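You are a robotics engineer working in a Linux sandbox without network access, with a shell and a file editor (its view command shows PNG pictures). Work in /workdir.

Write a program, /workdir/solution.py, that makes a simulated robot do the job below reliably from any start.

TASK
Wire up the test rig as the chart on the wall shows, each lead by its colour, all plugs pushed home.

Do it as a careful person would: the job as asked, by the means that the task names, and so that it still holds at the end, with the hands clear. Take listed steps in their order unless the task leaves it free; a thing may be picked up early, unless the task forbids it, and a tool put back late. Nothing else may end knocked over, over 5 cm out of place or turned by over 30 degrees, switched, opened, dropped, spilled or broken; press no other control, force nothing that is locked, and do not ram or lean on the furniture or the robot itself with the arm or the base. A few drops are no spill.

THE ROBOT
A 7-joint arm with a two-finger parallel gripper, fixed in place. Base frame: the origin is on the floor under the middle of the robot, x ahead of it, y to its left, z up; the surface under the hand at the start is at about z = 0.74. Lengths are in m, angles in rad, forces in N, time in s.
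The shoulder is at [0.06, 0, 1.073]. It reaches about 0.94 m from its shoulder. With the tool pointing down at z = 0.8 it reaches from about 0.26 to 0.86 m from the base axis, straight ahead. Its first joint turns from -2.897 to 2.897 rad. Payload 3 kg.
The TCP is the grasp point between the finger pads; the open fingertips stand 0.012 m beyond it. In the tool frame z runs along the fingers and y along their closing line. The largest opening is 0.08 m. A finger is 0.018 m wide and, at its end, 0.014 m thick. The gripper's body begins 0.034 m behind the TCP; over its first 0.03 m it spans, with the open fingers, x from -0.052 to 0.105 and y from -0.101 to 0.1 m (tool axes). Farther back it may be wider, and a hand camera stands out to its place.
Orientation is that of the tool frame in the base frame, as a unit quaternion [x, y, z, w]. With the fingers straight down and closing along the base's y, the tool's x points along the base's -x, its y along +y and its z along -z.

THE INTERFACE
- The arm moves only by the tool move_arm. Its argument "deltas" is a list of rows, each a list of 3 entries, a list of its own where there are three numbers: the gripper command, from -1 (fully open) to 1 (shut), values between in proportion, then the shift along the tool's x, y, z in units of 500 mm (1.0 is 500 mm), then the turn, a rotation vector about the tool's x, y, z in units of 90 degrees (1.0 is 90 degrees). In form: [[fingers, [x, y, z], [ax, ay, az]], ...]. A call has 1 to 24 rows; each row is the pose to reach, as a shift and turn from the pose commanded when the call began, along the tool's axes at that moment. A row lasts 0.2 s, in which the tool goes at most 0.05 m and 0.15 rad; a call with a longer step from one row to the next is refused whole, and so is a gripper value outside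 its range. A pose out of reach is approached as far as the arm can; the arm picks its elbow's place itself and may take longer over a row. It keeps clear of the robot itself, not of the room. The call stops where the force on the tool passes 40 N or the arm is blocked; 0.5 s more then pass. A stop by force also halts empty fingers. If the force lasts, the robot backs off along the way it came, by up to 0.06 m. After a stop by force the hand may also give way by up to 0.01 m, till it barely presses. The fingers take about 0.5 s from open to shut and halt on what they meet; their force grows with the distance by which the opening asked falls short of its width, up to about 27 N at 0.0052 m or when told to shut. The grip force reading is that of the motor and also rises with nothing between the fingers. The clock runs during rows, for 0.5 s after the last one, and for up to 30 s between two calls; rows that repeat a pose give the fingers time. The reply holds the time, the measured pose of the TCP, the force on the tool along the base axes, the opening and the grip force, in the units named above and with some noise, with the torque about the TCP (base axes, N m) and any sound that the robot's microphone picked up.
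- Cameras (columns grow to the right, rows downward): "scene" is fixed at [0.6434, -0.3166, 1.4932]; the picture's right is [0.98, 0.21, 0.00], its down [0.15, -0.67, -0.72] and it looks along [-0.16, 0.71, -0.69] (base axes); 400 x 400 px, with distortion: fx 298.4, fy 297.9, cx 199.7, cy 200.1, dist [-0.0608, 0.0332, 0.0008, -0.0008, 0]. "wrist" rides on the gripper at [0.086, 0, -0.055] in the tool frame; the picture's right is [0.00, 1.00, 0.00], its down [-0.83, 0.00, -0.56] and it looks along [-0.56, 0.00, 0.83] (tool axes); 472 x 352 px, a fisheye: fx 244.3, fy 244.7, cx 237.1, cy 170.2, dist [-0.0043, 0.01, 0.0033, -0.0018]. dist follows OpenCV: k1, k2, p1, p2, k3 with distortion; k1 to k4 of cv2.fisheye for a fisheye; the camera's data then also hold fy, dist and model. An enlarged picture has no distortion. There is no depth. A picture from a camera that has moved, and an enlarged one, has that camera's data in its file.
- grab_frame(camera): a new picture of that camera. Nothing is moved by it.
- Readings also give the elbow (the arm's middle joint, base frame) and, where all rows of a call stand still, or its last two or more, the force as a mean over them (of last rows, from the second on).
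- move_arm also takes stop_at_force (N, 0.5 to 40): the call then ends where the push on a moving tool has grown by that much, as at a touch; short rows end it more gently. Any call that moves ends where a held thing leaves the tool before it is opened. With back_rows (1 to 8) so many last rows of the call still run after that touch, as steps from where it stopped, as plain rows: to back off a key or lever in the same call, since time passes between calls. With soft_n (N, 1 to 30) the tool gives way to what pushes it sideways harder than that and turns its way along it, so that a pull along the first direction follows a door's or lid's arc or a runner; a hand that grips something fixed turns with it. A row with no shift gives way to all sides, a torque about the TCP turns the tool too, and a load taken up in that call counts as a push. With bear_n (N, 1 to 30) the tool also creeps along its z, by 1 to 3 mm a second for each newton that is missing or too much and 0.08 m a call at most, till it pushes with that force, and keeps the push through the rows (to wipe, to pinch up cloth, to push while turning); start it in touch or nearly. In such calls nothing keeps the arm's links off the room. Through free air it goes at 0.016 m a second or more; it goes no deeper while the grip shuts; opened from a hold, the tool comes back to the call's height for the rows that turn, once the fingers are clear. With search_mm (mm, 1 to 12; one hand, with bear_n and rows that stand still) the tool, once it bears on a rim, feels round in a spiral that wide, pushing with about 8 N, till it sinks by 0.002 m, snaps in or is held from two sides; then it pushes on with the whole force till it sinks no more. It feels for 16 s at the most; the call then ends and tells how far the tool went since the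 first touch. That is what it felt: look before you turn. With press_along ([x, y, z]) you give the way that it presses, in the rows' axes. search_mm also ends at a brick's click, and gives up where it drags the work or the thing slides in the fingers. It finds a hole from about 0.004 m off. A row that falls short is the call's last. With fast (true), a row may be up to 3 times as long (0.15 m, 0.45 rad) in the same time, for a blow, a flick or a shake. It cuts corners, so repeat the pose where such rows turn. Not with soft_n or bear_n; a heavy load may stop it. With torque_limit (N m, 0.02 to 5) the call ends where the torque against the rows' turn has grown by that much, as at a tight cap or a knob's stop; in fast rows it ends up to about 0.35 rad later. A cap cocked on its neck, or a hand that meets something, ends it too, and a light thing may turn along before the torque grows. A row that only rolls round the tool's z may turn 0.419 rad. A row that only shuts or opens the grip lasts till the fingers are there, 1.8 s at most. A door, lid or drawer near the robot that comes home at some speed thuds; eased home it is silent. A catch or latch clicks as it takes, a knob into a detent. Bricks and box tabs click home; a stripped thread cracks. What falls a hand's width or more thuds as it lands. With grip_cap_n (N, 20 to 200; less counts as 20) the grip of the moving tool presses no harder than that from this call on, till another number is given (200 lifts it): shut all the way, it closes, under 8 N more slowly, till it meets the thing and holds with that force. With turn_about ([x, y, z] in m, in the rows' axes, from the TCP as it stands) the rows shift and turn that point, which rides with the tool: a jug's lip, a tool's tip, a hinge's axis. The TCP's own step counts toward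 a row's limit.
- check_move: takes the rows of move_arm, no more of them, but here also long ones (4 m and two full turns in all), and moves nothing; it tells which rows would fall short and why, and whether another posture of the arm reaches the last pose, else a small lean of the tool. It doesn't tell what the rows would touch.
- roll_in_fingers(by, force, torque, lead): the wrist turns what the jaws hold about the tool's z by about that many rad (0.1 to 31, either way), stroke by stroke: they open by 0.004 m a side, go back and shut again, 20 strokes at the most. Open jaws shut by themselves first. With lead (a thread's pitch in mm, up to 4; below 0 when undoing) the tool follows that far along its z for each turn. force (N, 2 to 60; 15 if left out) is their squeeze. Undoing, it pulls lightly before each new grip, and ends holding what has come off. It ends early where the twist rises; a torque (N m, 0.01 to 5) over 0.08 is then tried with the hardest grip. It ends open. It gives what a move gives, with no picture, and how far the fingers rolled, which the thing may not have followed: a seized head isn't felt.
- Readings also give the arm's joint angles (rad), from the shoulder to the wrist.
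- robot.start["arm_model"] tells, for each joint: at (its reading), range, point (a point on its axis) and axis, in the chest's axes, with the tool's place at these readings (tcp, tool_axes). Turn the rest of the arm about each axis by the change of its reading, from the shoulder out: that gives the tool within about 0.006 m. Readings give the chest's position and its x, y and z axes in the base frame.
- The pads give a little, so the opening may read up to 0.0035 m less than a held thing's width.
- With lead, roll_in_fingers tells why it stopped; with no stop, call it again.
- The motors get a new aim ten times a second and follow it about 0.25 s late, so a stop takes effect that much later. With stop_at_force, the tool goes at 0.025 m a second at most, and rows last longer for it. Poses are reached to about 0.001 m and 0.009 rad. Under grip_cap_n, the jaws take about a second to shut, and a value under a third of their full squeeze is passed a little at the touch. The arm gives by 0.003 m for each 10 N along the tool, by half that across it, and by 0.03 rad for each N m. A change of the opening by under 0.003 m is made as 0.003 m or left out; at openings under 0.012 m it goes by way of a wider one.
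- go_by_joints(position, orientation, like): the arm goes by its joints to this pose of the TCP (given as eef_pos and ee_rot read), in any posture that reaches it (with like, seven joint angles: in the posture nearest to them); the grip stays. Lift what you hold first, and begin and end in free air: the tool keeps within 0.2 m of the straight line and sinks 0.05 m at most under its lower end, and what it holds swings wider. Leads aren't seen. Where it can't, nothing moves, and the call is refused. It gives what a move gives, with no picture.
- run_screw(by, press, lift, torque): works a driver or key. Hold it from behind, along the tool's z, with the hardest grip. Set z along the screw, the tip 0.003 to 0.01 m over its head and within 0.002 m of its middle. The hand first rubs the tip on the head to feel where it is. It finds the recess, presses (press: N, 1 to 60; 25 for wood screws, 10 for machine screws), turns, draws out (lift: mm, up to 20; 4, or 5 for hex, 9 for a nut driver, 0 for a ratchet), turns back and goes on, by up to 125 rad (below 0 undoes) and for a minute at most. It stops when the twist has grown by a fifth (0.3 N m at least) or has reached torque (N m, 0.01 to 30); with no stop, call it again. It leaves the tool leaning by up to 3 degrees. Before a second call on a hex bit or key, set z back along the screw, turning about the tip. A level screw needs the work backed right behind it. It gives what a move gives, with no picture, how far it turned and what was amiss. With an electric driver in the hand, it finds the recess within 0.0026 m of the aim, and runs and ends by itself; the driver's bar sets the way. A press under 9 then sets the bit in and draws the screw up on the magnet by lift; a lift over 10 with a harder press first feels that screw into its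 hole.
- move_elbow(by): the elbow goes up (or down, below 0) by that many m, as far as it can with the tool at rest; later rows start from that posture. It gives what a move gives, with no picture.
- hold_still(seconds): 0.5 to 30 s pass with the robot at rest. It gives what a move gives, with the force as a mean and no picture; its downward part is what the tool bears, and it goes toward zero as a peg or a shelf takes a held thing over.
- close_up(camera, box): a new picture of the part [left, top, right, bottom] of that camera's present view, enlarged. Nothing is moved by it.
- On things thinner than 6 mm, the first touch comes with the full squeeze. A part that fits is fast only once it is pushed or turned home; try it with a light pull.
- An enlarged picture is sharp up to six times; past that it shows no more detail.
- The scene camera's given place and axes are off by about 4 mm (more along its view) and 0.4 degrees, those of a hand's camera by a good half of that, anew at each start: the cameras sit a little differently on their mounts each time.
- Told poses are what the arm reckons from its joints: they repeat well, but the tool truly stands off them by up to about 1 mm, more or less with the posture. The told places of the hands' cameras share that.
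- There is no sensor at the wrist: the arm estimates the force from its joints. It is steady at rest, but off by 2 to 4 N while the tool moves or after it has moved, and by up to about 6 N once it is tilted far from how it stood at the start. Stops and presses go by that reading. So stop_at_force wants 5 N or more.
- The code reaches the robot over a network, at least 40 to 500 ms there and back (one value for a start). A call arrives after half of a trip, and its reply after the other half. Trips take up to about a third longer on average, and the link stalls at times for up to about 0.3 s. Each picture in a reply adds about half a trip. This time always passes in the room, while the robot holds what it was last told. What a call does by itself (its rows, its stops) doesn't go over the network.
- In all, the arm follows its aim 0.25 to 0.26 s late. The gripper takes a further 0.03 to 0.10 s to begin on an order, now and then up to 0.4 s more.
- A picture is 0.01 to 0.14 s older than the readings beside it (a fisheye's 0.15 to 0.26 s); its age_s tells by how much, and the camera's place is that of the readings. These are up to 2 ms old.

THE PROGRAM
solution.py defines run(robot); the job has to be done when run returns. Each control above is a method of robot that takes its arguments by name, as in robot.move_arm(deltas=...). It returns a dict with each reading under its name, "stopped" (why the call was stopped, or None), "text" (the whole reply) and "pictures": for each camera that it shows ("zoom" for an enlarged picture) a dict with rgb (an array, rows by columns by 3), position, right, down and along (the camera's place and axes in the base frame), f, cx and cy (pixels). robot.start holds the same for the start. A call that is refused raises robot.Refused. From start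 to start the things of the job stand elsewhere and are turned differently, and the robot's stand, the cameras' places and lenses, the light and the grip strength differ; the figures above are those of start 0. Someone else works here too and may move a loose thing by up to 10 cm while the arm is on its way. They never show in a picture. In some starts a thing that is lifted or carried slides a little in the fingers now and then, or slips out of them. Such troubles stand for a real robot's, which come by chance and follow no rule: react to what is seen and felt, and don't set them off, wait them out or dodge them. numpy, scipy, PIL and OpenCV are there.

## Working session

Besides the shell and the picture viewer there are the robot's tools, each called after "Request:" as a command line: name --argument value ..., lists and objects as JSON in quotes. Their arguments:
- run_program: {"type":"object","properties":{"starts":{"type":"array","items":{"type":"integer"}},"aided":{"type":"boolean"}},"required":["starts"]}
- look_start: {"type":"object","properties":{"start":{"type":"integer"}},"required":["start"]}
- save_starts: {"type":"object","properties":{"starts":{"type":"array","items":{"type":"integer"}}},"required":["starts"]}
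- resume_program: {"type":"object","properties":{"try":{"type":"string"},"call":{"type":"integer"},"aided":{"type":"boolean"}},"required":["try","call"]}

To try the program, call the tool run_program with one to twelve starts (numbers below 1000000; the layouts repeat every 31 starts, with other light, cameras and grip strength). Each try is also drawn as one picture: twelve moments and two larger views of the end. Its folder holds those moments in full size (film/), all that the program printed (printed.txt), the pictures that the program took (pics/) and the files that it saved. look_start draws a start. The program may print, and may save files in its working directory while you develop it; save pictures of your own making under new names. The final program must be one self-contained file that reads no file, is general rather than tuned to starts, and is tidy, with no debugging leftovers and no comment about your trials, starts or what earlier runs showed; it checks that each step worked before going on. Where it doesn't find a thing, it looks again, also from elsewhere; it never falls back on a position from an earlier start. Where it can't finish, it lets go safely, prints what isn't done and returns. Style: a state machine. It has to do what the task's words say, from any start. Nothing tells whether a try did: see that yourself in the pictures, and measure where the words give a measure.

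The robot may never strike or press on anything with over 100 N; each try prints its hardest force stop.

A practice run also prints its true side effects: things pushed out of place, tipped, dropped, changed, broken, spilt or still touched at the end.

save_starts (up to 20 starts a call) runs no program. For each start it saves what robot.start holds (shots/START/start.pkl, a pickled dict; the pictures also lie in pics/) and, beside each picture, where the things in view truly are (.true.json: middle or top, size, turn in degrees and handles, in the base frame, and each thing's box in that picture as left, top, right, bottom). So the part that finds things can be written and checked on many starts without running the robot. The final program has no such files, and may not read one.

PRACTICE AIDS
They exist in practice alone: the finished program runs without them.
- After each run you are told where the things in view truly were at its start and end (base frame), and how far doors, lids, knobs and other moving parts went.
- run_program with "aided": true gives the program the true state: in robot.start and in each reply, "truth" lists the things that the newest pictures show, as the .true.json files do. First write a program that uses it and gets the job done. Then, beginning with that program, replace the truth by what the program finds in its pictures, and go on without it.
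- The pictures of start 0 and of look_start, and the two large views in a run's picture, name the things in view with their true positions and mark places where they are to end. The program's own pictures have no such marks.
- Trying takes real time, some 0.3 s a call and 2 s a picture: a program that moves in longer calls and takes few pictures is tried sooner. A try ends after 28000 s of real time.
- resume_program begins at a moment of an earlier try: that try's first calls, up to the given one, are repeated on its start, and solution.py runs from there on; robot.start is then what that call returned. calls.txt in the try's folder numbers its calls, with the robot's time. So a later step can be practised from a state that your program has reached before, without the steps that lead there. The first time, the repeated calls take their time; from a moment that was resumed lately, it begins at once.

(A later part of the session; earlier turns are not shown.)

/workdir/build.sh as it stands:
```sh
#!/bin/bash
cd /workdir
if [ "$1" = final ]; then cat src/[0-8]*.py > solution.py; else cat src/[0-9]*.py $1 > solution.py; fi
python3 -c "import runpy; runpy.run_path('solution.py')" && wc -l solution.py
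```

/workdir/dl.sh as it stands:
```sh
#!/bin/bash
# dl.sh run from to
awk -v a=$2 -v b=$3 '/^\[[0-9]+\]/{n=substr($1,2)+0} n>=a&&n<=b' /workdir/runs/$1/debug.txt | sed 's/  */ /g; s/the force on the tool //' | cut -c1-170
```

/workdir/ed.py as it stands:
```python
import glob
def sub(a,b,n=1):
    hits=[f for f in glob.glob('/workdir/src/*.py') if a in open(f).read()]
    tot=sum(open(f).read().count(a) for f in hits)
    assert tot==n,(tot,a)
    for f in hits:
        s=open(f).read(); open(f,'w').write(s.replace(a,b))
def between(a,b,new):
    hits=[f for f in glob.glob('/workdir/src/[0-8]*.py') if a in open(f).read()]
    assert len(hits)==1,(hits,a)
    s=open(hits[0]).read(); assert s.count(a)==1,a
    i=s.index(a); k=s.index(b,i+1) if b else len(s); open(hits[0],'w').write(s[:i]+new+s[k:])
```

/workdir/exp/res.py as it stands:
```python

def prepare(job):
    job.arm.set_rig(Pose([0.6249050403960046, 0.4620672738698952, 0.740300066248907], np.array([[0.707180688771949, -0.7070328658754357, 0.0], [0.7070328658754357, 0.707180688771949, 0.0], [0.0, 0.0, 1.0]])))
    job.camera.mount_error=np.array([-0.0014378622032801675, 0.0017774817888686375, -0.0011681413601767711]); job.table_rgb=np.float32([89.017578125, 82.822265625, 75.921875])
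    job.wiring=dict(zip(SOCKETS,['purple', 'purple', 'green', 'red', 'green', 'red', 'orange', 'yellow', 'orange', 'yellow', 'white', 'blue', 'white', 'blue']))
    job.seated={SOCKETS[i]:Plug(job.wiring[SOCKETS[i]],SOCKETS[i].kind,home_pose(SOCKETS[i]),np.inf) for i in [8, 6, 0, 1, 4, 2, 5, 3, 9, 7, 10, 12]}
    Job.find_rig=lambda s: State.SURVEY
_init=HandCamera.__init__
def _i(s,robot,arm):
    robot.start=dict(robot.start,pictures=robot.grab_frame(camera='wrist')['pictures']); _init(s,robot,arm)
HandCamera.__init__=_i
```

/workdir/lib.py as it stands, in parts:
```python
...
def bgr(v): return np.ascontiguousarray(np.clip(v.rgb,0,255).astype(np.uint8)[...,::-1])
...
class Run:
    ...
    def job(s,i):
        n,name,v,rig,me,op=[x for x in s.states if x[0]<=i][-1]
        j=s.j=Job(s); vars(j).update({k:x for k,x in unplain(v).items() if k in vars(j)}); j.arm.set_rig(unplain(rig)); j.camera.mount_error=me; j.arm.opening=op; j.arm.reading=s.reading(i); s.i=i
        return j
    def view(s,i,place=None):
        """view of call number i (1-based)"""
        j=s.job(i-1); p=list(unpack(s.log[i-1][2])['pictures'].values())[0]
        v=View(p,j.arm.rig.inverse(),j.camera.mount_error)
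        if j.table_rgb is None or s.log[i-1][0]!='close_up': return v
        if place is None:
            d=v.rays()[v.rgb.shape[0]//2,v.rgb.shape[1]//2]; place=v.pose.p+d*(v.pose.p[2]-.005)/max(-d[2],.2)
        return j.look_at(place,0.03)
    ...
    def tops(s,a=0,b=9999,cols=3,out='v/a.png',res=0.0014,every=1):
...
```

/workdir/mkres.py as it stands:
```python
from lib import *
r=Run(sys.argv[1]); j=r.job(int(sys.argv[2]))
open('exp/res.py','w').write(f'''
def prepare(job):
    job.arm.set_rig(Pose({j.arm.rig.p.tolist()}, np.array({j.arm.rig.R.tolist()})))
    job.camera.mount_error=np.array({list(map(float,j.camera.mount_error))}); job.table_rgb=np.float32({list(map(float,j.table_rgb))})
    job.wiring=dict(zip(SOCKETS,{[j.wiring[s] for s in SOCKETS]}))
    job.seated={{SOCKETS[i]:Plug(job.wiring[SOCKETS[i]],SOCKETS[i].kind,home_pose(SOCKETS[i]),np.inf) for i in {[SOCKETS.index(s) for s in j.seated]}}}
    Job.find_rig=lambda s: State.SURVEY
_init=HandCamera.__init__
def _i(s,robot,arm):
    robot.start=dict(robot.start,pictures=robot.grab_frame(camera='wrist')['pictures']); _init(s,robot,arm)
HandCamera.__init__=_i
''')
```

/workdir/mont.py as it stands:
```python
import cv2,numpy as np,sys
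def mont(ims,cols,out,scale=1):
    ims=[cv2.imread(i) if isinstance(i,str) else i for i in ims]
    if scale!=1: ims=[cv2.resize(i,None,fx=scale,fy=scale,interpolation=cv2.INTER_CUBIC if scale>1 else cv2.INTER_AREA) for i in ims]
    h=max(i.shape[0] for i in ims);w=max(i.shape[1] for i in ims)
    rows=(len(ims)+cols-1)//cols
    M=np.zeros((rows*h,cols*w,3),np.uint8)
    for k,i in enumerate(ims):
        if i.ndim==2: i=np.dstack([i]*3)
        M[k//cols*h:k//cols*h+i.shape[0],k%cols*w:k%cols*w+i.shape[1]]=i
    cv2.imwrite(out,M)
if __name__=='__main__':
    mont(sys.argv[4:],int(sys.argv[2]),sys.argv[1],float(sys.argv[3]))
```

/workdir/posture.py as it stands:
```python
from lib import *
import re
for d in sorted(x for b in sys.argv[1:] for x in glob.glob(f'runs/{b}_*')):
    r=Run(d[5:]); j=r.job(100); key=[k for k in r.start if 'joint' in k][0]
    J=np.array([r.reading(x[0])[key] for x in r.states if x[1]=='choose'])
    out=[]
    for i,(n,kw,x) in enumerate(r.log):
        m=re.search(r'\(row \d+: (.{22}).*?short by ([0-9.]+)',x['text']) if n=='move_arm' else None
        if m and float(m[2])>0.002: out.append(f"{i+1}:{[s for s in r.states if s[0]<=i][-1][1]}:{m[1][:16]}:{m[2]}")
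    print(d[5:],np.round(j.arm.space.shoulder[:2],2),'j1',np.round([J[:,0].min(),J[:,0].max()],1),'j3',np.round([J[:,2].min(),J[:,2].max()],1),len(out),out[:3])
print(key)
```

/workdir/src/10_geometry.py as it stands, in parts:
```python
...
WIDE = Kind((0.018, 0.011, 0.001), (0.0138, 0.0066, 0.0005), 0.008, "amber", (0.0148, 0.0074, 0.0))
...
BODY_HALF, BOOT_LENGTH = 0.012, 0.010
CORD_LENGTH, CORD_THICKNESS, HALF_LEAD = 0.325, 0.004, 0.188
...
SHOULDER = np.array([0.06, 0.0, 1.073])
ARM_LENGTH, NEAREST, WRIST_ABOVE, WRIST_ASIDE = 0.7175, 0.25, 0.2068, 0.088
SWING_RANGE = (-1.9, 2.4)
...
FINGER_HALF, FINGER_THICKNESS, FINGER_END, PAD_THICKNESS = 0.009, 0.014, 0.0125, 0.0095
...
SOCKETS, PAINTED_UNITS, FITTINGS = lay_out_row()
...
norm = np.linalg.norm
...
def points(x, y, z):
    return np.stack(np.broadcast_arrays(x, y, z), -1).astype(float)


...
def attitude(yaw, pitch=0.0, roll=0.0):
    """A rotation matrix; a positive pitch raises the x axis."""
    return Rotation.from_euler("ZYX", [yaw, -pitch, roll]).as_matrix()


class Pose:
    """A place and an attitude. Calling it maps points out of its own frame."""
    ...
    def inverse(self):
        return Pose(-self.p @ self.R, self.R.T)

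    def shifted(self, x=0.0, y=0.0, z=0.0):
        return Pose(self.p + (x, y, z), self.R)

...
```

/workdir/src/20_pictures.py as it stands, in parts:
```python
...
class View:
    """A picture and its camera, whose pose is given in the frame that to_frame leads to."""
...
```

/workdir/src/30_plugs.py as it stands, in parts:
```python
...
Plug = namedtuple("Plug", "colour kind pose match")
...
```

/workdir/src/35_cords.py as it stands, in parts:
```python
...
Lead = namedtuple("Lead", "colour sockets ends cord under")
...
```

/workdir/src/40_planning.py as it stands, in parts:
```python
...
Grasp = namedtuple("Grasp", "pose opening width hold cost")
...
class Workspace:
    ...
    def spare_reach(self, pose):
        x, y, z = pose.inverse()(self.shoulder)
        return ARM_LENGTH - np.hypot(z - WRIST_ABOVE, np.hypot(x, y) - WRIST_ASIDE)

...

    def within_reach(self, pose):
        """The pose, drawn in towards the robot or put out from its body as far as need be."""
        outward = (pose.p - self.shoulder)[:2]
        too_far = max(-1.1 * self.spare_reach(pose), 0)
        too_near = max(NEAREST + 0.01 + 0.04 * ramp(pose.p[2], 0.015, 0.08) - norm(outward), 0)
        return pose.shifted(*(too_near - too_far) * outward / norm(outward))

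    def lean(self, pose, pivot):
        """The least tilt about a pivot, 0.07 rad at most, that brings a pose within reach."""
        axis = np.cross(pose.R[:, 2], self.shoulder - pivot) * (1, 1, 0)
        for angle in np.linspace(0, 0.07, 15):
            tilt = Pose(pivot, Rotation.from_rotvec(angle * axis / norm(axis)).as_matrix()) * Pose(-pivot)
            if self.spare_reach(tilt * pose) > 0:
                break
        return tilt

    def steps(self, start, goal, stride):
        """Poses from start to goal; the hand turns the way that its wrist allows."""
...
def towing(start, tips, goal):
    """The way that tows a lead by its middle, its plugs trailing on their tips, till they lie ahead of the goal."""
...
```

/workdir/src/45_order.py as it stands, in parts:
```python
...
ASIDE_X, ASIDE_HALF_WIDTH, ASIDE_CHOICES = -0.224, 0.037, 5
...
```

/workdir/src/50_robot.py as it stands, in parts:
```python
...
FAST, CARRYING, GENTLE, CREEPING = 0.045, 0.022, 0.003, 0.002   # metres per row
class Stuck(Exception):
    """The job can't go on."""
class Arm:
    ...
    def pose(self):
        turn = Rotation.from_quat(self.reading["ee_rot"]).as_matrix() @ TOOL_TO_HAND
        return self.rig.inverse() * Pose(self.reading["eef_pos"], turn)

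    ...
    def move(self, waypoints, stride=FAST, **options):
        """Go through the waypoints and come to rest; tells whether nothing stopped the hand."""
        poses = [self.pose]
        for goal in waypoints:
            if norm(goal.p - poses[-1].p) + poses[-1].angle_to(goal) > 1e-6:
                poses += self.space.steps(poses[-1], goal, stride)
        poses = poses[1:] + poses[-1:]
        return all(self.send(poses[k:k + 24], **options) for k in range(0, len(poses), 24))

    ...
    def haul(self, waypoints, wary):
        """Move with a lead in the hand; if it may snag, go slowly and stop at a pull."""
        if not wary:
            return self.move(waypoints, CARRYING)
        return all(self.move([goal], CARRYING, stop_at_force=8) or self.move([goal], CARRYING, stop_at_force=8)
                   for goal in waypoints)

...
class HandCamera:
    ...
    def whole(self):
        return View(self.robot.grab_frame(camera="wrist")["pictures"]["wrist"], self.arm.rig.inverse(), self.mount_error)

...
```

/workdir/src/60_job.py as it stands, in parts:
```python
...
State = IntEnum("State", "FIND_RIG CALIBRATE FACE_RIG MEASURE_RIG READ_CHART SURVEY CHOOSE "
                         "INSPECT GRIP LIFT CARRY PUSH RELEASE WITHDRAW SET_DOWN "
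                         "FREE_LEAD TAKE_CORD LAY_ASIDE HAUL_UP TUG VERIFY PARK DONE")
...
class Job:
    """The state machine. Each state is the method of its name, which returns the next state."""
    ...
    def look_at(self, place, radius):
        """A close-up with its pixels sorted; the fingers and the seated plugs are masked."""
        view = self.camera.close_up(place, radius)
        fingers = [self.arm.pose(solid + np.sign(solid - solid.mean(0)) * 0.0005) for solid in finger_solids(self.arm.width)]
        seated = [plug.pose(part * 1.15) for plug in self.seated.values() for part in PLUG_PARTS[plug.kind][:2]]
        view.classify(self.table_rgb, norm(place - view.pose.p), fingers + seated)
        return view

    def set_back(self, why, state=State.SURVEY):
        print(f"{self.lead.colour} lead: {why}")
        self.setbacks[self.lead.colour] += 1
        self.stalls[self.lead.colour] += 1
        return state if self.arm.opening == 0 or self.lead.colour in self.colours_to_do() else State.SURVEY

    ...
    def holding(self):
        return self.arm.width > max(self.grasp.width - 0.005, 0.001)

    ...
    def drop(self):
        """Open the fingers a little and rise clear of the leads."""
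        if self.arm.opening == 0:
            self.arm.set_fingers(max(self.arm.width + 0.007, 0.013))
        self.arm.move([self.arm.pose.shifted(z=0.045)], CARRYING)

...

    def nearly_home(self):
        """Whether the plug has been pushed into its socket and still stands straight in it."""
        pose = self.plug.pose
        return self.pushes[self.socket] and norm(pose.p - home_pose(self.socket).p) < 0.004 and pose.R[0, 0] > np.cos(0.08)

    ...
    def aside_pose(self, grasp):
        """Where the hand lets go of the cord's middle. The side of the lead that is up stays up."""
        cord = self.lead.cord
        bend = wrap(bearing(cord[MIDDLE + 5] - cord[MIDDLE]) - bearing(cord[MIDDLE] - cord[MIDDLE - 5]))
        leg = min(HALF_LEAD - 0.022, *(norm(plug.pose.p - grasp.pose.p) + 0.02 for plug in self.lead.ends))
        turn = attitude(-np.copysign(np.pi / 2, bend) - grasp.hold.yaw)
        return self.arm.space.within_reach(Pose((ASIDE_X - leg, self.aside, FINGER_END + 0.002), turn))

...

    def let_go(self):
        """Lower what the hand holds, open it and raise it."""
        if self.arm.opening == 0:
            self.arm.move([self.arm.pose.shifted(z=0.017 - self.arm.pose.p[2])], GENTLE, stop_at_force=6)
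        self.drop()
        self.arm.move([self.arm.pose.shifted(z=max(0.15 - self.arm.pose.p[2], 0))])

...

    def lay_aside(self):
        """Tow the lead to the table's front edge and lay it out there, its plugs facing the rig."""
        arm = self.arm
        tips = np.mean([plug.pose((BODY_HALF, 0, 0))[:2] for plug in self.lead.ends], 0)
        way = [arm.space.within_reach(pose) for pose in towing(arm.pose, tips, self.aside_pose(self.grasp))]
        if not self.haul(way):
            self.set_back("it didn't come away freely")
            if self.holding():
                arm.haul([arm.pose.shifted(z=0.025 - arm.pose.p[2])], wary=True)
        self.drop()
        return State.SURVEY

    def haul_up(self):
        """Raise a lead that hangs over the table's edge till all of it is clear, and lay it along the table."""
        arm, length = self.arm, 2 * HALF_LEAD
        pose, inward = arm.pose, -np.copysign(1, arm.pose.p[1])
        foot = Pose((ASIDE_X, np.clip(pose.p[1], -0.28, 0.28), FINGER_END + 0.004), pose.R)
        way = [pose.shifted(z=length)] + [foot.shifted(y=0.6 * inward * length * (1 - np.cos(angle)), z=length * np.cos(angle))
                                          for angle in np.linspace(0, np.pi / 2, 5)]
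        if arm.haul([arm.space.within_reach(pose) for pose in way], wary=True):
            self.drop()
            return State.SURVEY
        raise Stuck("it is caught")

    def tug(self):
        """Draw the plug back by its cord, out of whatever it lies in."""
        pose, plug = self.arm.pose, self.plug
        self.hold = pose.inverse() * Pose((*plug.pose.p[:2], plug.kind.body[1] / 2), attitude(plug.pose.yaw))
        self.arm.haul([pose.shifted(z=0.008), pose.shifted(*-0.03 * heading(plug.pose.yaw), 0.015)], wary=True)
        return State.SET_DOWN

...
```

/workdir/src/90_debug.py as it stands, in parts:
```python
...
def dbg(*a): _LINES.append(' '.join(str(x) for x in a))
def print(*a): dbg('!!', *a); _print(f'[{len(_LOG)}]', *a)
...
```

```bash
cd /workdir && cat > /tmp/d2.py <<'E'
import sys; sys.path.insert(0,'/workdir')
from lib import *
def wd(space,pose):
    x,y,z=pose.inverse()(space.shoulder); return np.hypot(z-WRIST_ABOVE,np.hypot(x,y)-WRIST_ASIDE)
for d in sorted(x for b in ('021','026','027','028') for x in glob.glob(f'runs/{b}_*')):
    try:
        r=Run(d[5:]); j=r.job(100)
    except Exception as e: print(d,e); continue
    out={}; q4=0; tows=sum(s[1]=='lay_aside' for s in r.states)
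    for i,(n,kw,x) in enumerate(r.log):
        if n!='move_arm': continue
        j.arm.reading=x; w=wd(j.arm.space,j.arm.pose); st=[s for s in r.states if s[0]<=i][-1][1]
        if w<0.235: out[st]=min(out.get(st,9),round(float(w),3))
    print(d[5:],np.round(j.arm.space.shoulder[:2],2),'tows',tows,out)
E
python3 /tmp/d2.py
```

```text
021_start29 [-0.71  0.07] tows 3 {}
021_start30 [-0.73  0.02] tows 6 {}
021_start31 [-0.68  0.07] tows 3 {'lay_aside': 0.226}
021_start33 [-0.73  0.07] tows 3 {}
021_start35 [-0.73 -0.03] tows 5 {}
021_start36 [-0.68  0.12] tows 5 {'lay_aside': 0.21}
021_start37 [-0.68  0.07] tows 3 {}
021_start38 [-0.68  0.07] tows 1 {'lay_aside': 0.227}
021_start39 [-0.68 -0.03] tows 2 {}
021_start40 [-0.68 -0.03] tows 3 {'lay_aside': 0.22}
021_start41 [-0.73  0.02] tows 2 {}
021_start42 [-0.73 -0.03] tows 5 {}
026_start32 [-0.68 -0.08] tows 4 {'lay_aside': 0.211, 'take_cord': 0.224}
026_start34 [-0.63  0.07] tows 3 {'lay_aside': 0.194}
026_start43 [-0.73 -0.03] tows 3 {}
026_start44 [-0.68 -0.03] tows 4 {'lay_aside': 0.21}
026_start46 [-0.68 -0.08] tows 3 {'lay_aside': 0.211}
026_start47 [-0.73  0.12] tows 0 {}
026_start52 [-0.68  0.13] tows 3 {'lay_aside': 0.211}
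026_start54 [-0.63 -0.03] tows 3 {'lay_aside': 0.171, 'inspect': 0.225}
026_start55 [-0.68  0.12] tows 3 {'lay_aside': 0.212, 'take_cord': 0.225}
026_start57 [-0.73  0.07] tows 0 {}
027_start47 [-0.73  0.12] tows 3 {}
027_start48 [-0.68  0.07] tows 4 {'lay_aside': 0.217}
027_start49 [-0.68  0.07] tows 5 {'lay_aside': 0.222}
027_start50 [-0.63  0.07] tows 6 {'take_cord': 0.196, 'lay_aside': 0.176, 'survey': 0.231}
027_start51 [-0.68  0.07] tows 2 {'lay_aside': 0.21}
027_start53 [-0.68  0.12] tows 6 {'lay_aside': 0.213}
027_start56 [-0.73  0.02] tows 4 {}
027_start57 [-0.73  0.07] tows 3 {}
028_start50 [-0.63  0.07] tows 5 {'take_cord': 0.213, 'lay_aside': 0.184}
028_start62 [-0.68  0.07] tows 3 {'lay_aside': 0.225}
028_start65 [-0.63  0.07] tows 3 {'lay_aside': 0.192}
028_start81 [-0.63  0.07] tows 4 {'take_cord': 0.213, 'lay_aside': 0.185}
028_start85 [-0.63 -0.03] tows 4 {'lay_aside': 0.21}
028_start86 [-0.68  0.12] tows 4 {'lay_aside': 0.212, 'take_cord': 0.226}
```

```bash
cd /workdir && cp -r src old/src_028 && python3 - <<'E'
from ed import *
sub("ARM_LENGTH, NEAREST, WRIST_ABOVE, WRIST_ASIDE = 0.7175, 0.25, 0.2068, 0.088",
    "ARM_FOLDED, ARM_LENGTH = 0.228, 0.7175   # from the shoulder to the wrist\nNEAREST, WRIST_ABOVE, WRIST_ASIDE = 0.25, 0.2068, 0.088")
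between("    def within_reach(self, pose):","    def lean(self",'''    def within_reach(self, pose):
        """The pose, drawn in towards the robot or put out from its body as far as need be."""
        outward = (pose.p - self.shoulder)[:2]
        too_far = max(-1.1 * self.spare_reach(pose), 0)
        too_near = max(NEAREST + 0.01 - norm(outward), 0)
        return pose.shifted(*(too_near - too_far) * outward / norm(outward))

    def unfolded(self, pose):
        """The pose, with the wrist leaning away from the robot's body as far as the elbow needs."""
        axis = np.cross((0, 0, 1), pose.p - self.shoulder)
        for angle in np.linspace(0, 0.4, 21):
            leaning = Pose(pose.p, Rotation.from_rotvec(angle * axis / norm(axis)).as_matrix() @ pose.R)
            if self.spare_reach(leaning) < ARM_LENGTH - ARM_FOLDED:
                break
        return leaning

''')
sub("        for goal in waypoints:\n            if norm(goal.p - poses[-1].p)","        for goal in map(self.space.unfolded, waypoints):\n            if norm(goal.p - poses[-1].p)")
sub("Pose((ASIDE_X - leg, self.aside, FINGER_END + 0.002), turn)","Pose((ASIDE_X - leg, self.aside, FINGER_END + 0.004), turn)")
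between("    def lay_aside(self):","    def haul_up",'''    def lay_aside(self):
        """Tow the lead to the table's front edge and lay it out there, its plugs facing the rig."""
        arm = self.arm
        tips = np.mean([plug.pose((BODY_HALF, 0, 0))[:2] for plug in self.lead.ends], 0)
        way = [arm.space.within_reach(pose) for pose in towing(arm.pose, tips, self.aside_pose(self.grasp))]
        ok = self.haul(way[:-3])
        for k in (-3, -2):
            if ok:
                self.camera.whole()
                self.look_at(np.array([ASIDE_X - 0.02, arm.pose.p[1], 0]), 0.15)
                ok = self.haul(way[k:k + 1])
        if not (ok and self.haul(way[-1:])):
            self.set_back("it didn't come away freely")
            if self.holding():
                arm.haul([arm.pose.shifted(z=0.025 - arm.pose.p[2])], wary=True)
        self.drop()
        return State.SURVEY

''')
E
./build.sh
```

```text
1742 solution.py
```

Request:
run_program --starts '[85,50,96,116]'

```text
start 85: the program ran to its end; ended at 709 s after 510 calls; force stops 0; side effects: none; picture: runs/030_start85/film.png
truly, at the start (base frame, m): green lead middle [0.118, 0.394, 0.742]; green plug middle [0.148, 0.499, 0.746], turned -28.0 degrees; green plug middle [0.195, 0.47, 0.745], turned -32.0 degrees; purple lead middle [0.137, 0.485, 0.742]; purple plug middle [0.213, 0.56, 0.745], turned -59.0 degrees; purple plug middle [0.24, 0.516, 0.745], turned -59.0 degrees; orange lead middle [0.298, 0.452, 0.742]; orange plug middle [0.375, 0.527, 0.745], turned -60.0 degrees; orange plug middle [0.401, 0.481, 0.745], turned -60.0 degrees; red lead middle [0.373, 0.299, 0.744]; red plug middle [0.388, 0.408, 0.745], turned -20.0 degrees; red plug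 middle [0.414, 0.388, 0.746], turned -6.0 degrees; yellow lead middle [0.448, 0.3, 0.744]; yellow plug middle [0.52, 0.377, 0.745], turned -59.0 degrees; yellow plug middle [0.55, 0.335, 0.745], turned -58.0 degrees; blue lead middle [0.516, 0.206, 0.742]
truly, at the end (base frame, m): green lead middle [0.281, 0.515, 0.753]; green plug middle [0.302, 0.635, 0.763], turned -45.0 degrees; green plug middle [0.401, 0.536, 0.763], turned -45.0 degrees; purple lead middle [0.177, 0.614, 0.752]; purple plug middle [0.229, 0.708, 0.763], turned -45.0 degrees; purple plug middle [0.274, 0.663, 0.763], turned -45.0 degrees; orange lead middle [0.436, 0.36, 0.753]; orange plug middle [0.458, 0.479, 0.763], turned -45.0 degrees; orange plug middle [0.554, 0.382, 0.763], turned -45.0 degrees; red lead middle [0.318, 0.476, 0.751]; red plug middle [0.351, 0.585, 0.763], turned -45.0 degrees; red plug middle [0.429, 0.507, 0.763], turned -45.0 degrees; yellow lead middle [0.469, 0.324, 0.752]; yellow plug middle [0.506, 0.431, 0.763], turned -45.0 degrees; yellow plug middle [0.582, 0.354, 0.763], turned -45.0 degrees; blue lead middle [0.623, 0.171, 0.752]
[36] unwind [0.033, -0.689, 0.778] [0.836, -0.497, 0.019] None
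[510] All plugs are home.
t=709 real=1040 cpu=46 calls=510

start 50: the program ran to its end; ended at 719 s after 520 calls; force stops 0; side effects: none; picture: runs/030_start50/film.png
truly, at the start (base frame, m): green lead middle [0.278, 0.468, 0.743]; green plug middle [0.309, 0.57, 0.745], turned -36.0 degrees; green plug middle [0.362, 0.54, 0.746], turned -32.0 degrees; purple lead middle [0.286, 0.272, 0.742]; purple plug middle [0.31, 0.376, 0.745], turned -27.0 degrees; purple plug middle [0.356, 0.353, 0.745], turned -27.0 degrees; orange lead middle [0.315, 0.449, 0.743]; orange plug middle [0.401, 0.513, 0.745], turned -70.0 degrees; orange plug middle [0.42, 0.464, 0.745], turned -64.0 degrees; red lead middle [0.412, 0.226, 0.742]; red plug middle [0.421, 0.332, 0.745], turned -19.0 degrees; red plug middle [0.471, 0.315, 0.745], turned -19.0 degrees; yellow lead middle [0.481, 0.253, 0.742]; yellow plug middle [0.523, 0.355, 0.745], turned -58.0 degrees; yellow plug middle [0.551, 0.311, 0.745], turned -58.0 degrees; blue lead middle [0.648, 0.123, 0.743]
truly, at the end (base frame, m): green lead middle [0.352, 0.444, 0.753]; green plug middle [0.373, 0.564, 0.763], turned -45.0 degrees; green plug middle [0.472, 0.465, 0.763], turned -45.0 degrees; purple lead middle [0.248, 0.543, 0.752]; purple plug middle [0.3, 0.638, 0.763], turned -45.0 degrees; purple plug middle [0.345, 0.592, 0.763], turned -45.0 degrees; orange lead middle [0.501, 0.298, 0.753]; orange plug middle [0.528, 0.408, 0.763], turned -45.0 degrees; orange plug middle [0.624, 0.312, 0.763], turned -45.0 degrees; red lead middle [0.39, 0.404, 0.752]; red plug middle [0.422, 0.514, 0.763], turned -45.0 degrees; red plug middle [0.5, 0.436, 0.763], turned -45.0 degrees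; yellow lead middle [0.563, 0.238, 0.751]; yellow plug middle [0.576, 0.36, 0.763], turned -45.0 degrees; yellow plug middle [0.653, 0.283, 0.763], turned -45.0 degrees; blue lead middle [0.693, 0.102, 0.751]
[36] unwind [-0.208, -0.642, 0.759] [0.656, -0.469, -0.058] None
[520] All plugs are home.
t=718 real=1188 cpu=51 calls=520

start 96: the program ran to its end; ended at 637 s after 512 calls; force stops 0; side effects: none; picture: runs/030_start96/film.png
truly, at the start (base frame, m): green lead middle [0.294, 0.45, 0.743]; green plug middle [0.384, 0.527, 0.745], turned -61.0 degrees; green plug middle [0.393, 0.46, 0.745], turned -60.0 degrees; purple lead middle [0.234, 0.427, 0.744]; purple plug middle [0.308, 0.505, 0.745], turned -57.0 degrees; purple plug middle [0.337, 0.461, 0.746], turned -59.0 degrees; orange lead middle [0.33, 0.306, 0.742]; orange plug middle [0.357, 0.409, 0.745], turned -29.0 degrees; orange plug middle [0.403, 0.384, 0.745], turned -29.0 degrees; red lead middle [0.422, 0.317, 0.742]; red plug middle [0.456, 0.416, 0.745], turned -31.0 degrees; red plug middle [0.501, 0.39, 0.745], turned -33.0 degrees; yellow lead middle [0.378, 0.173, 0.742]; yellow plug middle [0.437, 0.261, 0.745], turned -47.0 degrees; yellow plug middle [0.471, 0.224, 0.745], turned -47.0 degrees; blue lead middle [0.563, 0.091, 0.745]
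truly, at the end (base frame, m): green lead middle [0.352, 0.445, 0.753]; green plug middle [0.373, 0.564, 0.763], turned -45.0 degrees; green plug middle [0.472, 0.465, 0.763], turned -45.0 degrees; purple lead middle [0.248, 0.543, 0.752]; purple plug middle [0.3, 0.638, 0.763], turned -45.0 degrees; purple plug middle [0.345, 0.592, 0.763], turned -45.0 degrees; orange lead middle [0.506, 0.29, 0.753]; orange plug middle [0.528, 0.408, 0.763], turned -45.0 degrees; orange plug middle [0.624, 0.312, 0.763], turned -45.0 degrees; red lead middle [0.39, 0.404, 0.752]; red plug middle [0.422, 0.514, 0.763], turned -45.0 degrees; red plug middle [0.5, 0.436, 0.763], turned -45.0 degrees; yellow lead middle [0.544, 0.25, 0.751]; yellow plug middle [0.576, 0.36, 0.763], turned -45.0 degrees; yellow plug middle [0.653, 0.283, 0.763], turned -45.0 degrees; blue lead middle [0.683, 0.116, 0.753]
[512] All plugs are home.
t=637 real=1014 cpu=48 calls=512

start 116: the program ran to its end; ended at 639 s after 516 calls; force stops 0; side effects: none; picture: runs/030_start116/film.png
truly, at the start (base frame, m): green lead middle [0.118, 0.394, 0.742]; green plug middle [0.148, 0.499, 0.746], turned -28.0 degrees; green plug middle [0.195, 0.47, 0.745], turned -32.0 degrees; purple lead middle [0.137, 0.485, 0.742]; purple plug middle [0.213, 0.56, 0.745], turned -59.0 degrees; purple plug middle [0.24, 0.516, 0.745], turned -59.0 degrees; orange lead middle [0.298, 0.452, 0.742]; orange plug middle [0.375, 0.527, 0.745], turned -60.0 degrees; orange plug middle [0.401, 0.481, 0.745], turned -60.0 degrees; red lead middle [0.373, 0.299, 0.744]; red plug middle [0.388, 0.408, 0.745], turned -20.0 degrees; red plug middle [0.414, 0.388, 0.746], turned -6.0 degrees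; yellow lead middle [0.448, 0.3, 0.744]; yellow plug middle [0.52, 0.377, 0.745], turned -59.0 degrees; yellow plug middle [0.55, 0.335, 0.745], turned -58.0 degrees; blue lead middle [0.516, 0.206, 0.742]
truly, at the end (base frame, m): green lead middle [0.282, 0.515, 0.753]; green plug middle [0.302, 0.635, 0.763], turned -45.0 degrees; green plug middle [0.401, 0.536, 0.763], turned -45.0 degrees; purple lead middle [0.178, 0.614, 0.752]; purple plug middle [0.229, 0.708, 0.763], turned -45.0 degrees; purple plug middle [0.274, 0.663, 0.763], turned -45.0 degrees; orange lead middle [0.435, 0.361, 0.753]; orange plug middle [0.457, 0.479, 0.763], turned -45.0 degrees; orange plug middle [0.554, 0.383, 0.763], turned -45.0 degrees; red lead middle [0.319, 0.474, 0.751]; red plug middle [0.351, 0.585, 0.763], turned -45.0 degrees; red plug middle [0.429, 0.507, 0.763], turned -45.0 degrees; yellow lead middle [0.469, 0.324, 0.752]; yellow plug middle [0.506, 0.43, 0.763], turned -45.0 degrees; yellow plug middle [0.582, 0.354, 0.763], turned -45.0 degrees; blue lead middle [0.623, 0.171, 0.752]
[132] red lead: the fingers didn't get the cord alone
[516] All plugs are home.
t=639 real=968 cpu=48 calls=516
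```

```bash
cd /workdir && python3 posture.py 030; rm -f v/a.png; python3 - <<'E'
from lib import *
ims=[]
for d in sorted(glob.glob('runs/030_*')):
    r=Run(d[5:])
    for k,s in enumerate(r.states):
        if s[1]=='lay_aside':
            c=[i+1 for i in range(s[0],r.states[k+1][0]) if r.log[i][0]=='close_up']
            if c:
                im=cv2.resize(bgr(r.view(c[0])),(320,320)); cv2.putText(im,f'{d[14:]} {c[0]}',(4,20),0,.6,(255,255,255),2); ims.append(im)
                if len(ims)==1: print(r.log[c[0]-1][1])
mont(ims,5,'v/a.png')
E
```

```text
030_start116 [-0.63 -0.03] j1 [-0.2  1.5] j3 [-0.7  1.1] 4 ['128:take_cord:the arm would me:0.004', '129:take_cord:the arm would me:0.016', '130:take_cord:the arm would me:0.016']
030_start50 [-0.63  0.07] j1 [0.1 0.9] j3 [-0.2  0.5] 0 []
030_start85 [-0.63 -0.03] j1 [0.4 1.1] j3 [-0.3  0.5] 0 []
030_start96 [-0.63  0.07] j1 [-0.4  0.6] j3 [0.  1.2] 0 []
joint angles
{'camera': 'wrist', 'box': [161, 0, 472, 310]}
```

View /workdir/v/a.png

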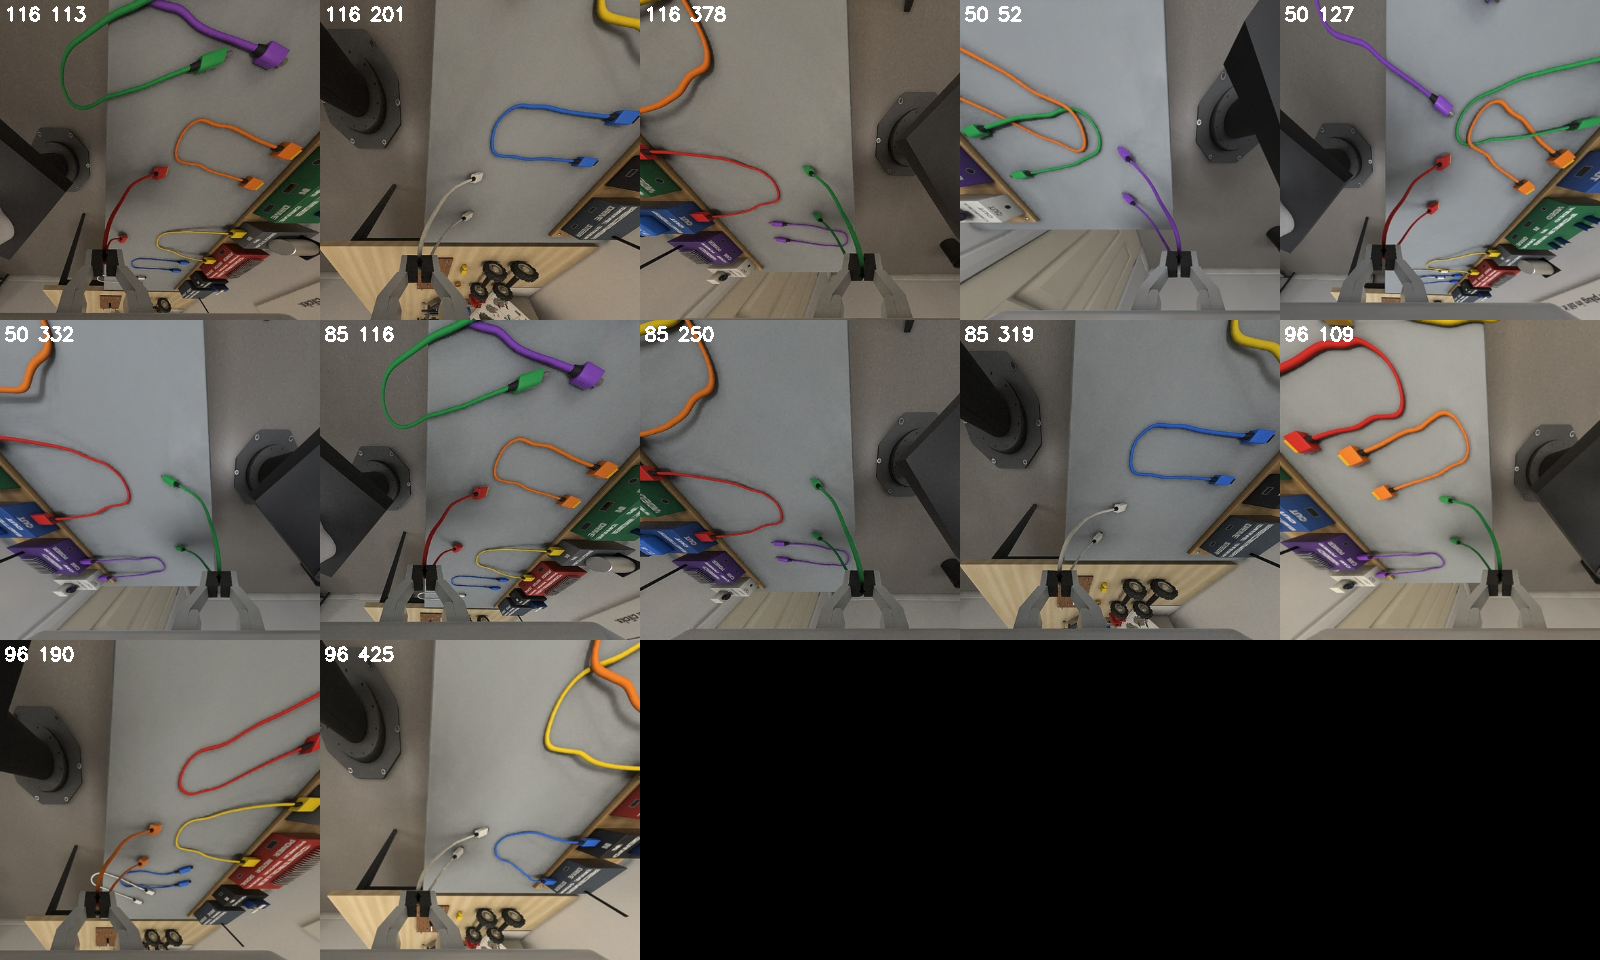

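```bash
cd /workdir && ./dl.sh 030_start116 95 180 | cut -c1-200 | head -50; rm -f v/a.png v/b.png; python3 - <<'E'
from lib import *
r=Run('030_start116'); r.tops(90,190,2,'v/a.png',0.0012)
ims=[cv2.resize(bgr(r.view(i)),None,fx=1,fy=1) for i in range(110,119) if r.log[i-1][0]=='grab_frame']
r=Run('030_start85')
ims+=[cv2.resize(bgr(r.view(i)),None,fx=1,fy=1) for i in range(112,122) if r.log[i-1][0]=='grab_frame']
mont(ims,2,'v/b.png',1.3)
E
```

```text
[96] t=105 choose
 -> red [-111.9 28.2 5.5] [29.8 0.1 -0. ] m=0.82 socket 3 aside 0.0393090867306088 under {'yellow'} []
[96] t=105 take_cord
 cord grasp [-232.5 -88.3 13.4] [-44.1 0. 0. ] cost 1 w 0.0032
[104] t=119 lay_aside
[120] t=152 survey
[124] t=156 choose
 -> red [-250.2 -83.8 5.5] [-41.4 0.1 0. ] m=0.79 socket 5 aside 0.016739840249627998 under set() []
[124] t=156 take_cord
!! red lead: the fingers didn't get the cord alone
 cord grasp [-381.2 36. -5. ] [88.8 0. 0. ] cost 2 w 0.0232
[132] t=170 survey
[136] t=174 choose
 -> orange [-49.8 74. 5.5] [-15. 0.1 -0. ] m=0.81 socket 8 aside None under set() []
[136] t=174 inspect
 plug orange [-50.7 74.1 5.5] [-14.9 0. 0. ] m=0.96
 grasp [-52.6 74.6 14.1] [-14.9 0. 0. ] hold [ 2. 0. -8.5] [0. 0. 0.] gap 4.0 cost 7
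[138] t=178 grip
 fit 140 orange [-49.9 73.6 5.5] [-15. -0.2 0. ] m=0.95 d [ 0.9 -0.3 0. ] [-0.2 -0.2 -0. ]
 hold [ 2.7 0. -9.5] [0. 0. 0.] w 0.0171
[145] t=187 lift
 fit 147 orange [-49.6 73.1 41.8] [-14.9 -0.8 -0.1] m=0.84 d [ 1.2 -0.4 0.1] [-0. -0.8 0. ]
 hold [ 3.9 -0.4 -9.4] [-0. -0.7 0. ] w 0.0171
[147] t=189 carry
 fit 150 orange [ -38.4 -104.3 22.4] [ 0.5 0.2 -0. ] m=0.77 d [0.1 0.2 0.1] [-0. 0.3 0. ]
 fit 150 orange [ -38.6 -104.3 22.5] [ 0.5 -0.5 -0. ] m=0.80 d [4.9 0.2 0.2] [-0. -0.4 0. ]
 hold [ 4. -0.2 -9.3] [-0. -0.4 0. ] w 0.0171
 hole home [ -16.1 -105.1 32.3] [ 0. 0.4 -0. ]
[153] t=197 push
 mv 154 [ -15.2 -105.4 32. ] [-0.1 -0.1 0. ] F [-16.6 1.1 1.4] w 0.0171 ['heard: snap']
 mv 155 [ -15.2 -105.4 32. ] [-0. -0.3 0.1] F [-24.2 0.6 5.3] w 0.0171 []
 mv 156 [ -15.4 -105.4 31.9] [-0. 0.3 0. ] F [-5.3 -0.5 -0.3] w 0.0171 []
[156] t=201 release
 fit 159 orange [ -11.9 -105.4 23. ] [0. 0. 0.] m=0.80 d [ 0.1 -0.4 0. ] [0. 0. 0.]
[159] t=204 survey
[163] t=206 choose
 -> orange [-41.6 89.6 5.5] [45.4 0.2 0.1] m=0.70 socket 6 aside None under set() []
[163] t=206 inspect
 plug orange [-40.4 89. 5.5] [44.4 0. -0. ] m=0.96
 grasp [-46.6 83. 18.7] [44.4 12. 0. ] hold [ 5.7 0. -14.7] [ 0. -12. 0.] gap 4.0 cost 17
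[165] t=211 grip
 fit 167 orange [-40.7 88.8 5.5] [44.4 -0.3 0. ] m=0.93 d [-0.4 0.1 -0. ] [-0. -0.4 0. ]
 hold [ 6. 0. -14.3] [ 0. -12. 0.] w 0.0168
[172] t=220 lift
 fit 174 orange [-39.7 88.5 42.8] [44.6 0.1 0.2] m=0.82 d [-0.2 -0.4 -0.3] [0. 0.2 0. ]
 hold [ 5.8 -0.4 -14.6] [ 0. -11.7 0. ] w 0.0168
[174] t=221 carry
 fit 177 orange [-38.9 31.4 22.5] [-0.3 -0.2 0.1] m=0.92 d [-0.2 0.2 -0.1] [ 0. -0.4 -0. ]
 hold [ 5.6 -0.2 -14.7] [ 0. -12.1 0. ] w 0.0168
 hole home [-20.6 31.2 36.2] [-0. 12.1 -0. ]
```

View /workdir/v/a.png

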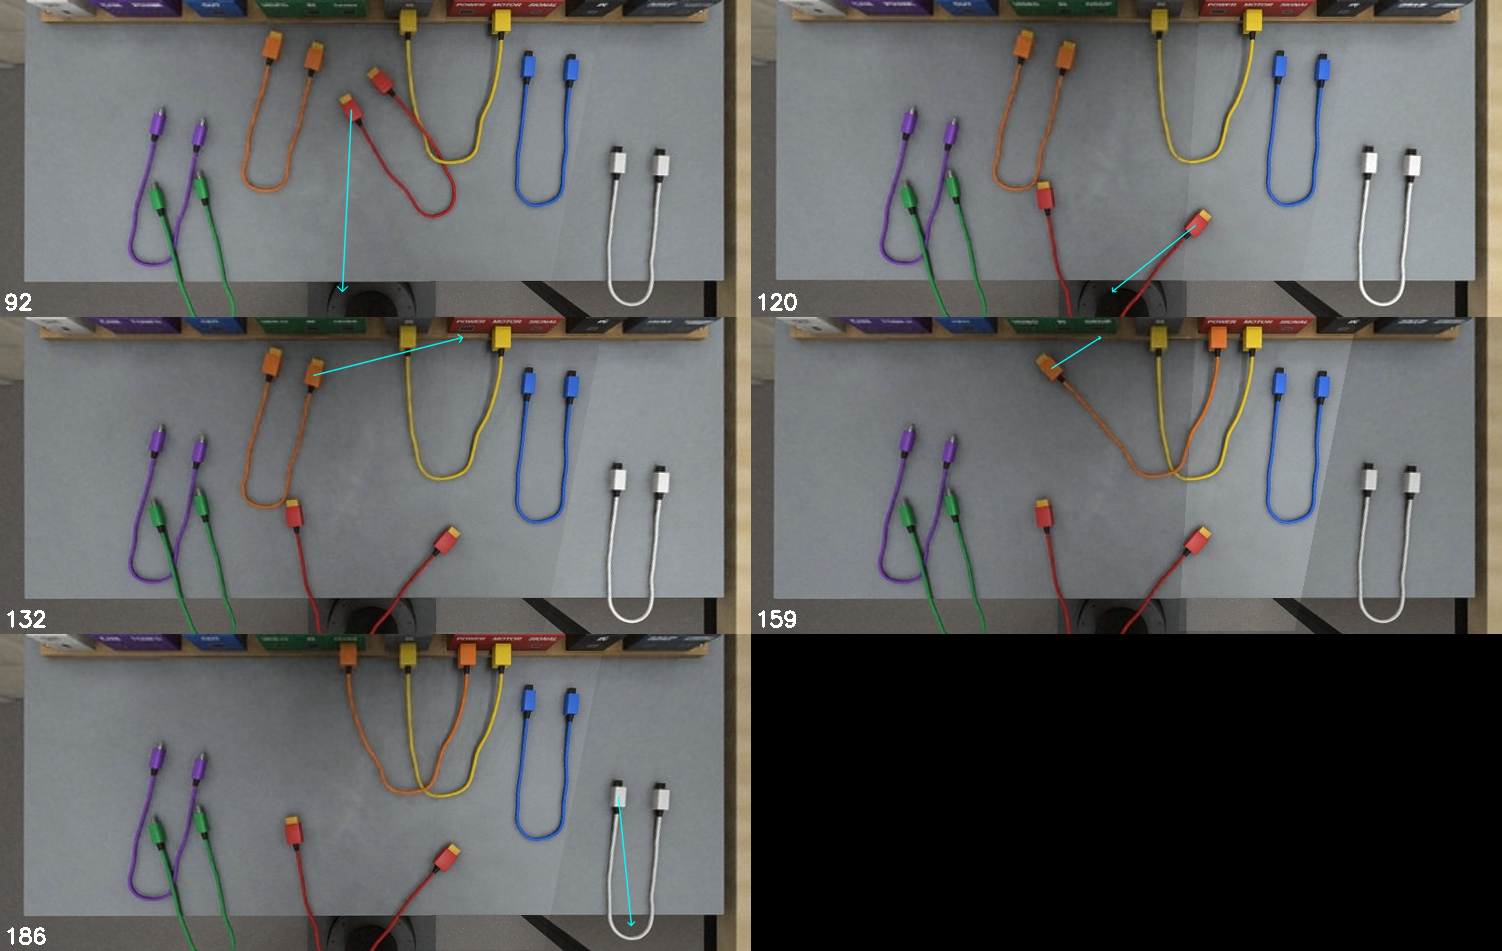

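View /workdir/v/b.png

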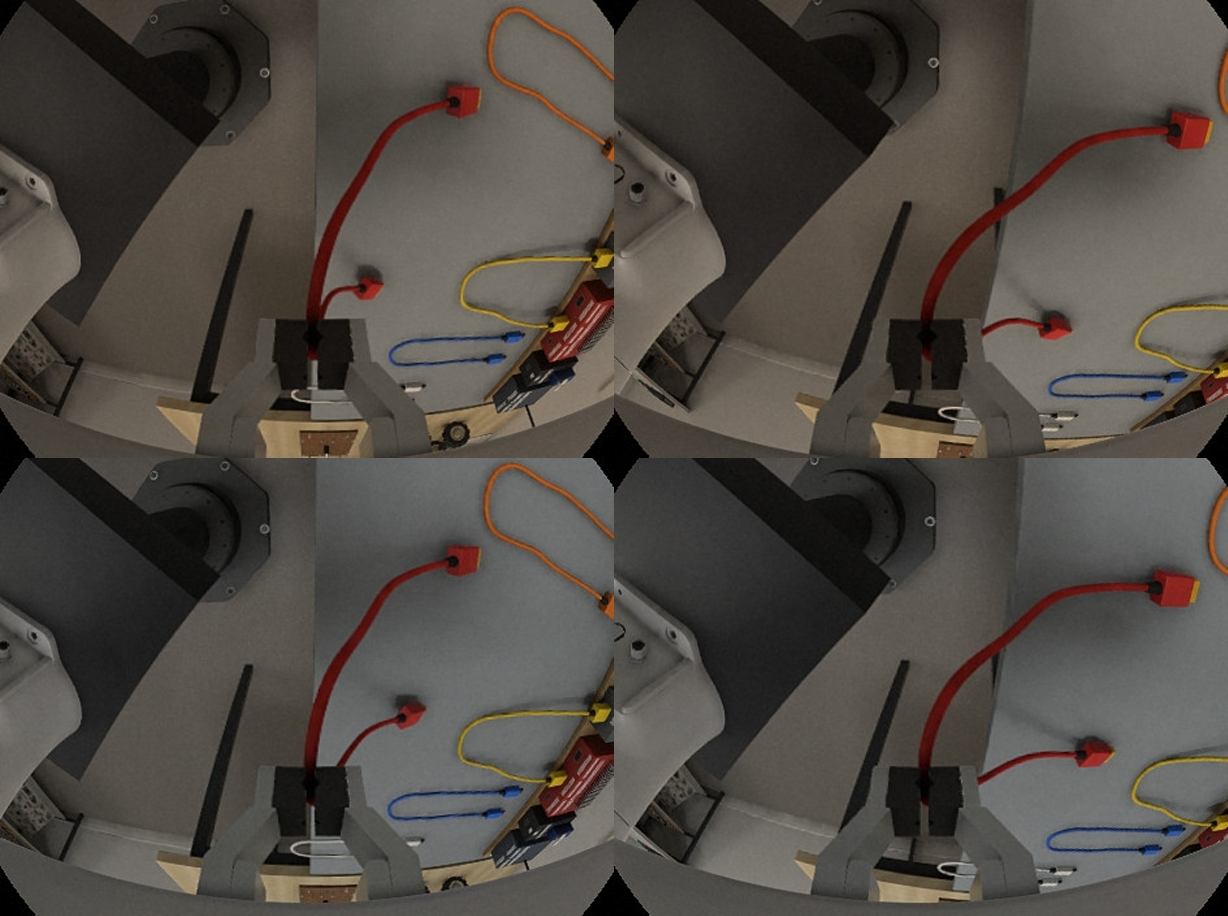

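```bash
cd /workdir && python3 - <<'E'
from ed import *
between("    def lay_aside(self):","    def tug(self)",'''    def lay_aside(self):
        """Tow the lead to the table's front edge and lay it out there, its plugs facing the rig."""
        arm = self.arm
        tips = np.mean([plug.pose((BODY_HALF, 0, 0))[:2] for plug in self.lead.ends], 0)
        if not self.haul([arm.space.within_reach(pose) for pose in towing(arm.pose, tips, self.aside_pose(self.grasp))]):
            raise Stuck("it didn't come away freely")
        if self.dangling():
            return self.set_back("a plug has gone over the table's edge", State.HAUL_UP)
        self.drop()
        return State.SURVEY

    def haul_up(self):
        """Raise a lead that hangs over the table's edge till all of it is clear, and lay it out on the table."""
        arm, pose = self.arm, self.arm.pose
        if self.aside is None:   # held by one end
            length, x, sweep = 2 * HALF_LEAD, ASIDE_X, (0, -np.copysign(0.225, pose.p[1]))
        else:
            length, x, sweep = HALF_LEAD + 0.04, -0.14, (-0.16, 0)
        foot = Pose((x, np.clip(pose.p[1], -0.28, 0.28), FINGER_END + 0.004), attitude(pose.yaw))
        way = [pose.shifted(z=length / 2), pose.shifted(z=length), foot.shifted(z=length), foot.shifted(*sweep)]
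        if not arm.haul([arm.space.within_reach(pose) for pose in way], wary=True):
            raise Stuck("it is caught")
        self.drop()
        return State.SURVEY

''')
sub('''    def nearly_home(self):''','''    def dangling(self):
        """Whether a plug hangs below the hand, which holds its lead by the middle."""
        below = Pose(self.arm.pose.p - (0, 0, HALF_LEAD - 0.008), attitude(self.arm.pose.yaw))
        view = self.look_at(below.p, 0.08)
        square_millimetres = below(points(np.arange(-50, 50)[:, None], np.arange(-25, 25), 0) * 0.001)
        return view.at(view.paint[self.lead.colour], square_millimetres).sum() > 60

    def nearly_home(self):''')
between("    def let_go(self):","        self.drop()",'''    def let_go(self):
        """Lower what the hand holds onto the table, open the hand and raise it."""
        if self.arm.opening == 0 and self.holding():
            over = self.arm.pose.shifted(x=max(ASIDE_X - self.arm.pose.p[0], 0))
            self.arm.move([over, over.shifted(z=0.017 - over.p[2])], GENTLE, stop_at_force=6)
''')
open('src/90_debug.py','a').write('''_dang = Job.dangling
def _dg(s):
    at = View.at
    def spy(v, *a, **k):
        r = at(v, *a, **k); _dg.v = float(np.sum(r)); return r
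    View.at = spy
    r = _dang(s); View.at = at
    dbg('   dangle', s.lead.colour, len(_LOG), round(_dg.v)); return r
Job.dangling = _dg
''')
E
grep -n "Lead = " src/*.py; python3 mkres.py 028_start85 285 && python3 - <<'E'
from lib import *
r=Run('028_start85'); j=r.job(280)
P=lambda p:f"Pose({p.p.tolist()},np.array({p.R.tolist()}))"
open('exp/res.py','a').write(f'''
_prep=prepare
def prepare(job):
    _prep(job)
    ends=[{",".join(f"Plug('red',WIDE,{P(p.pose)},0.8)" for p in j.lead.ends)}]
    job.lead=Lead(**dict(colour='red',sockets=[SOCKETS[3],SOCKETS[5]],ends=ends,cord=np.array({j.lead.cord.tolist()}),under={{'yellow'}}))
    job.leads=[job.lead]; job.plug=ends[1]; job.aside={j.aside}; job.socket=SOCKETS[3]
    job.grasp=Grasp({P(j.grasp.pose)},0.014,0.004,{P(j.grasp.hold)},1); job.arm.opening=0
    Job.find_rig=lambda s: State.LAY_ASIDE
_tow=towing; _first=[1]
def towing(*a):
    w=_tow(*a)
    return w[-2:] if _first and _first.pop() else w
''')
E
./build.sh exp/res.py
```

```text
src/35_cords.py:5:Lead = namedtuple("Lead", "colour sockets ends cord under")
1778 solution.py
```

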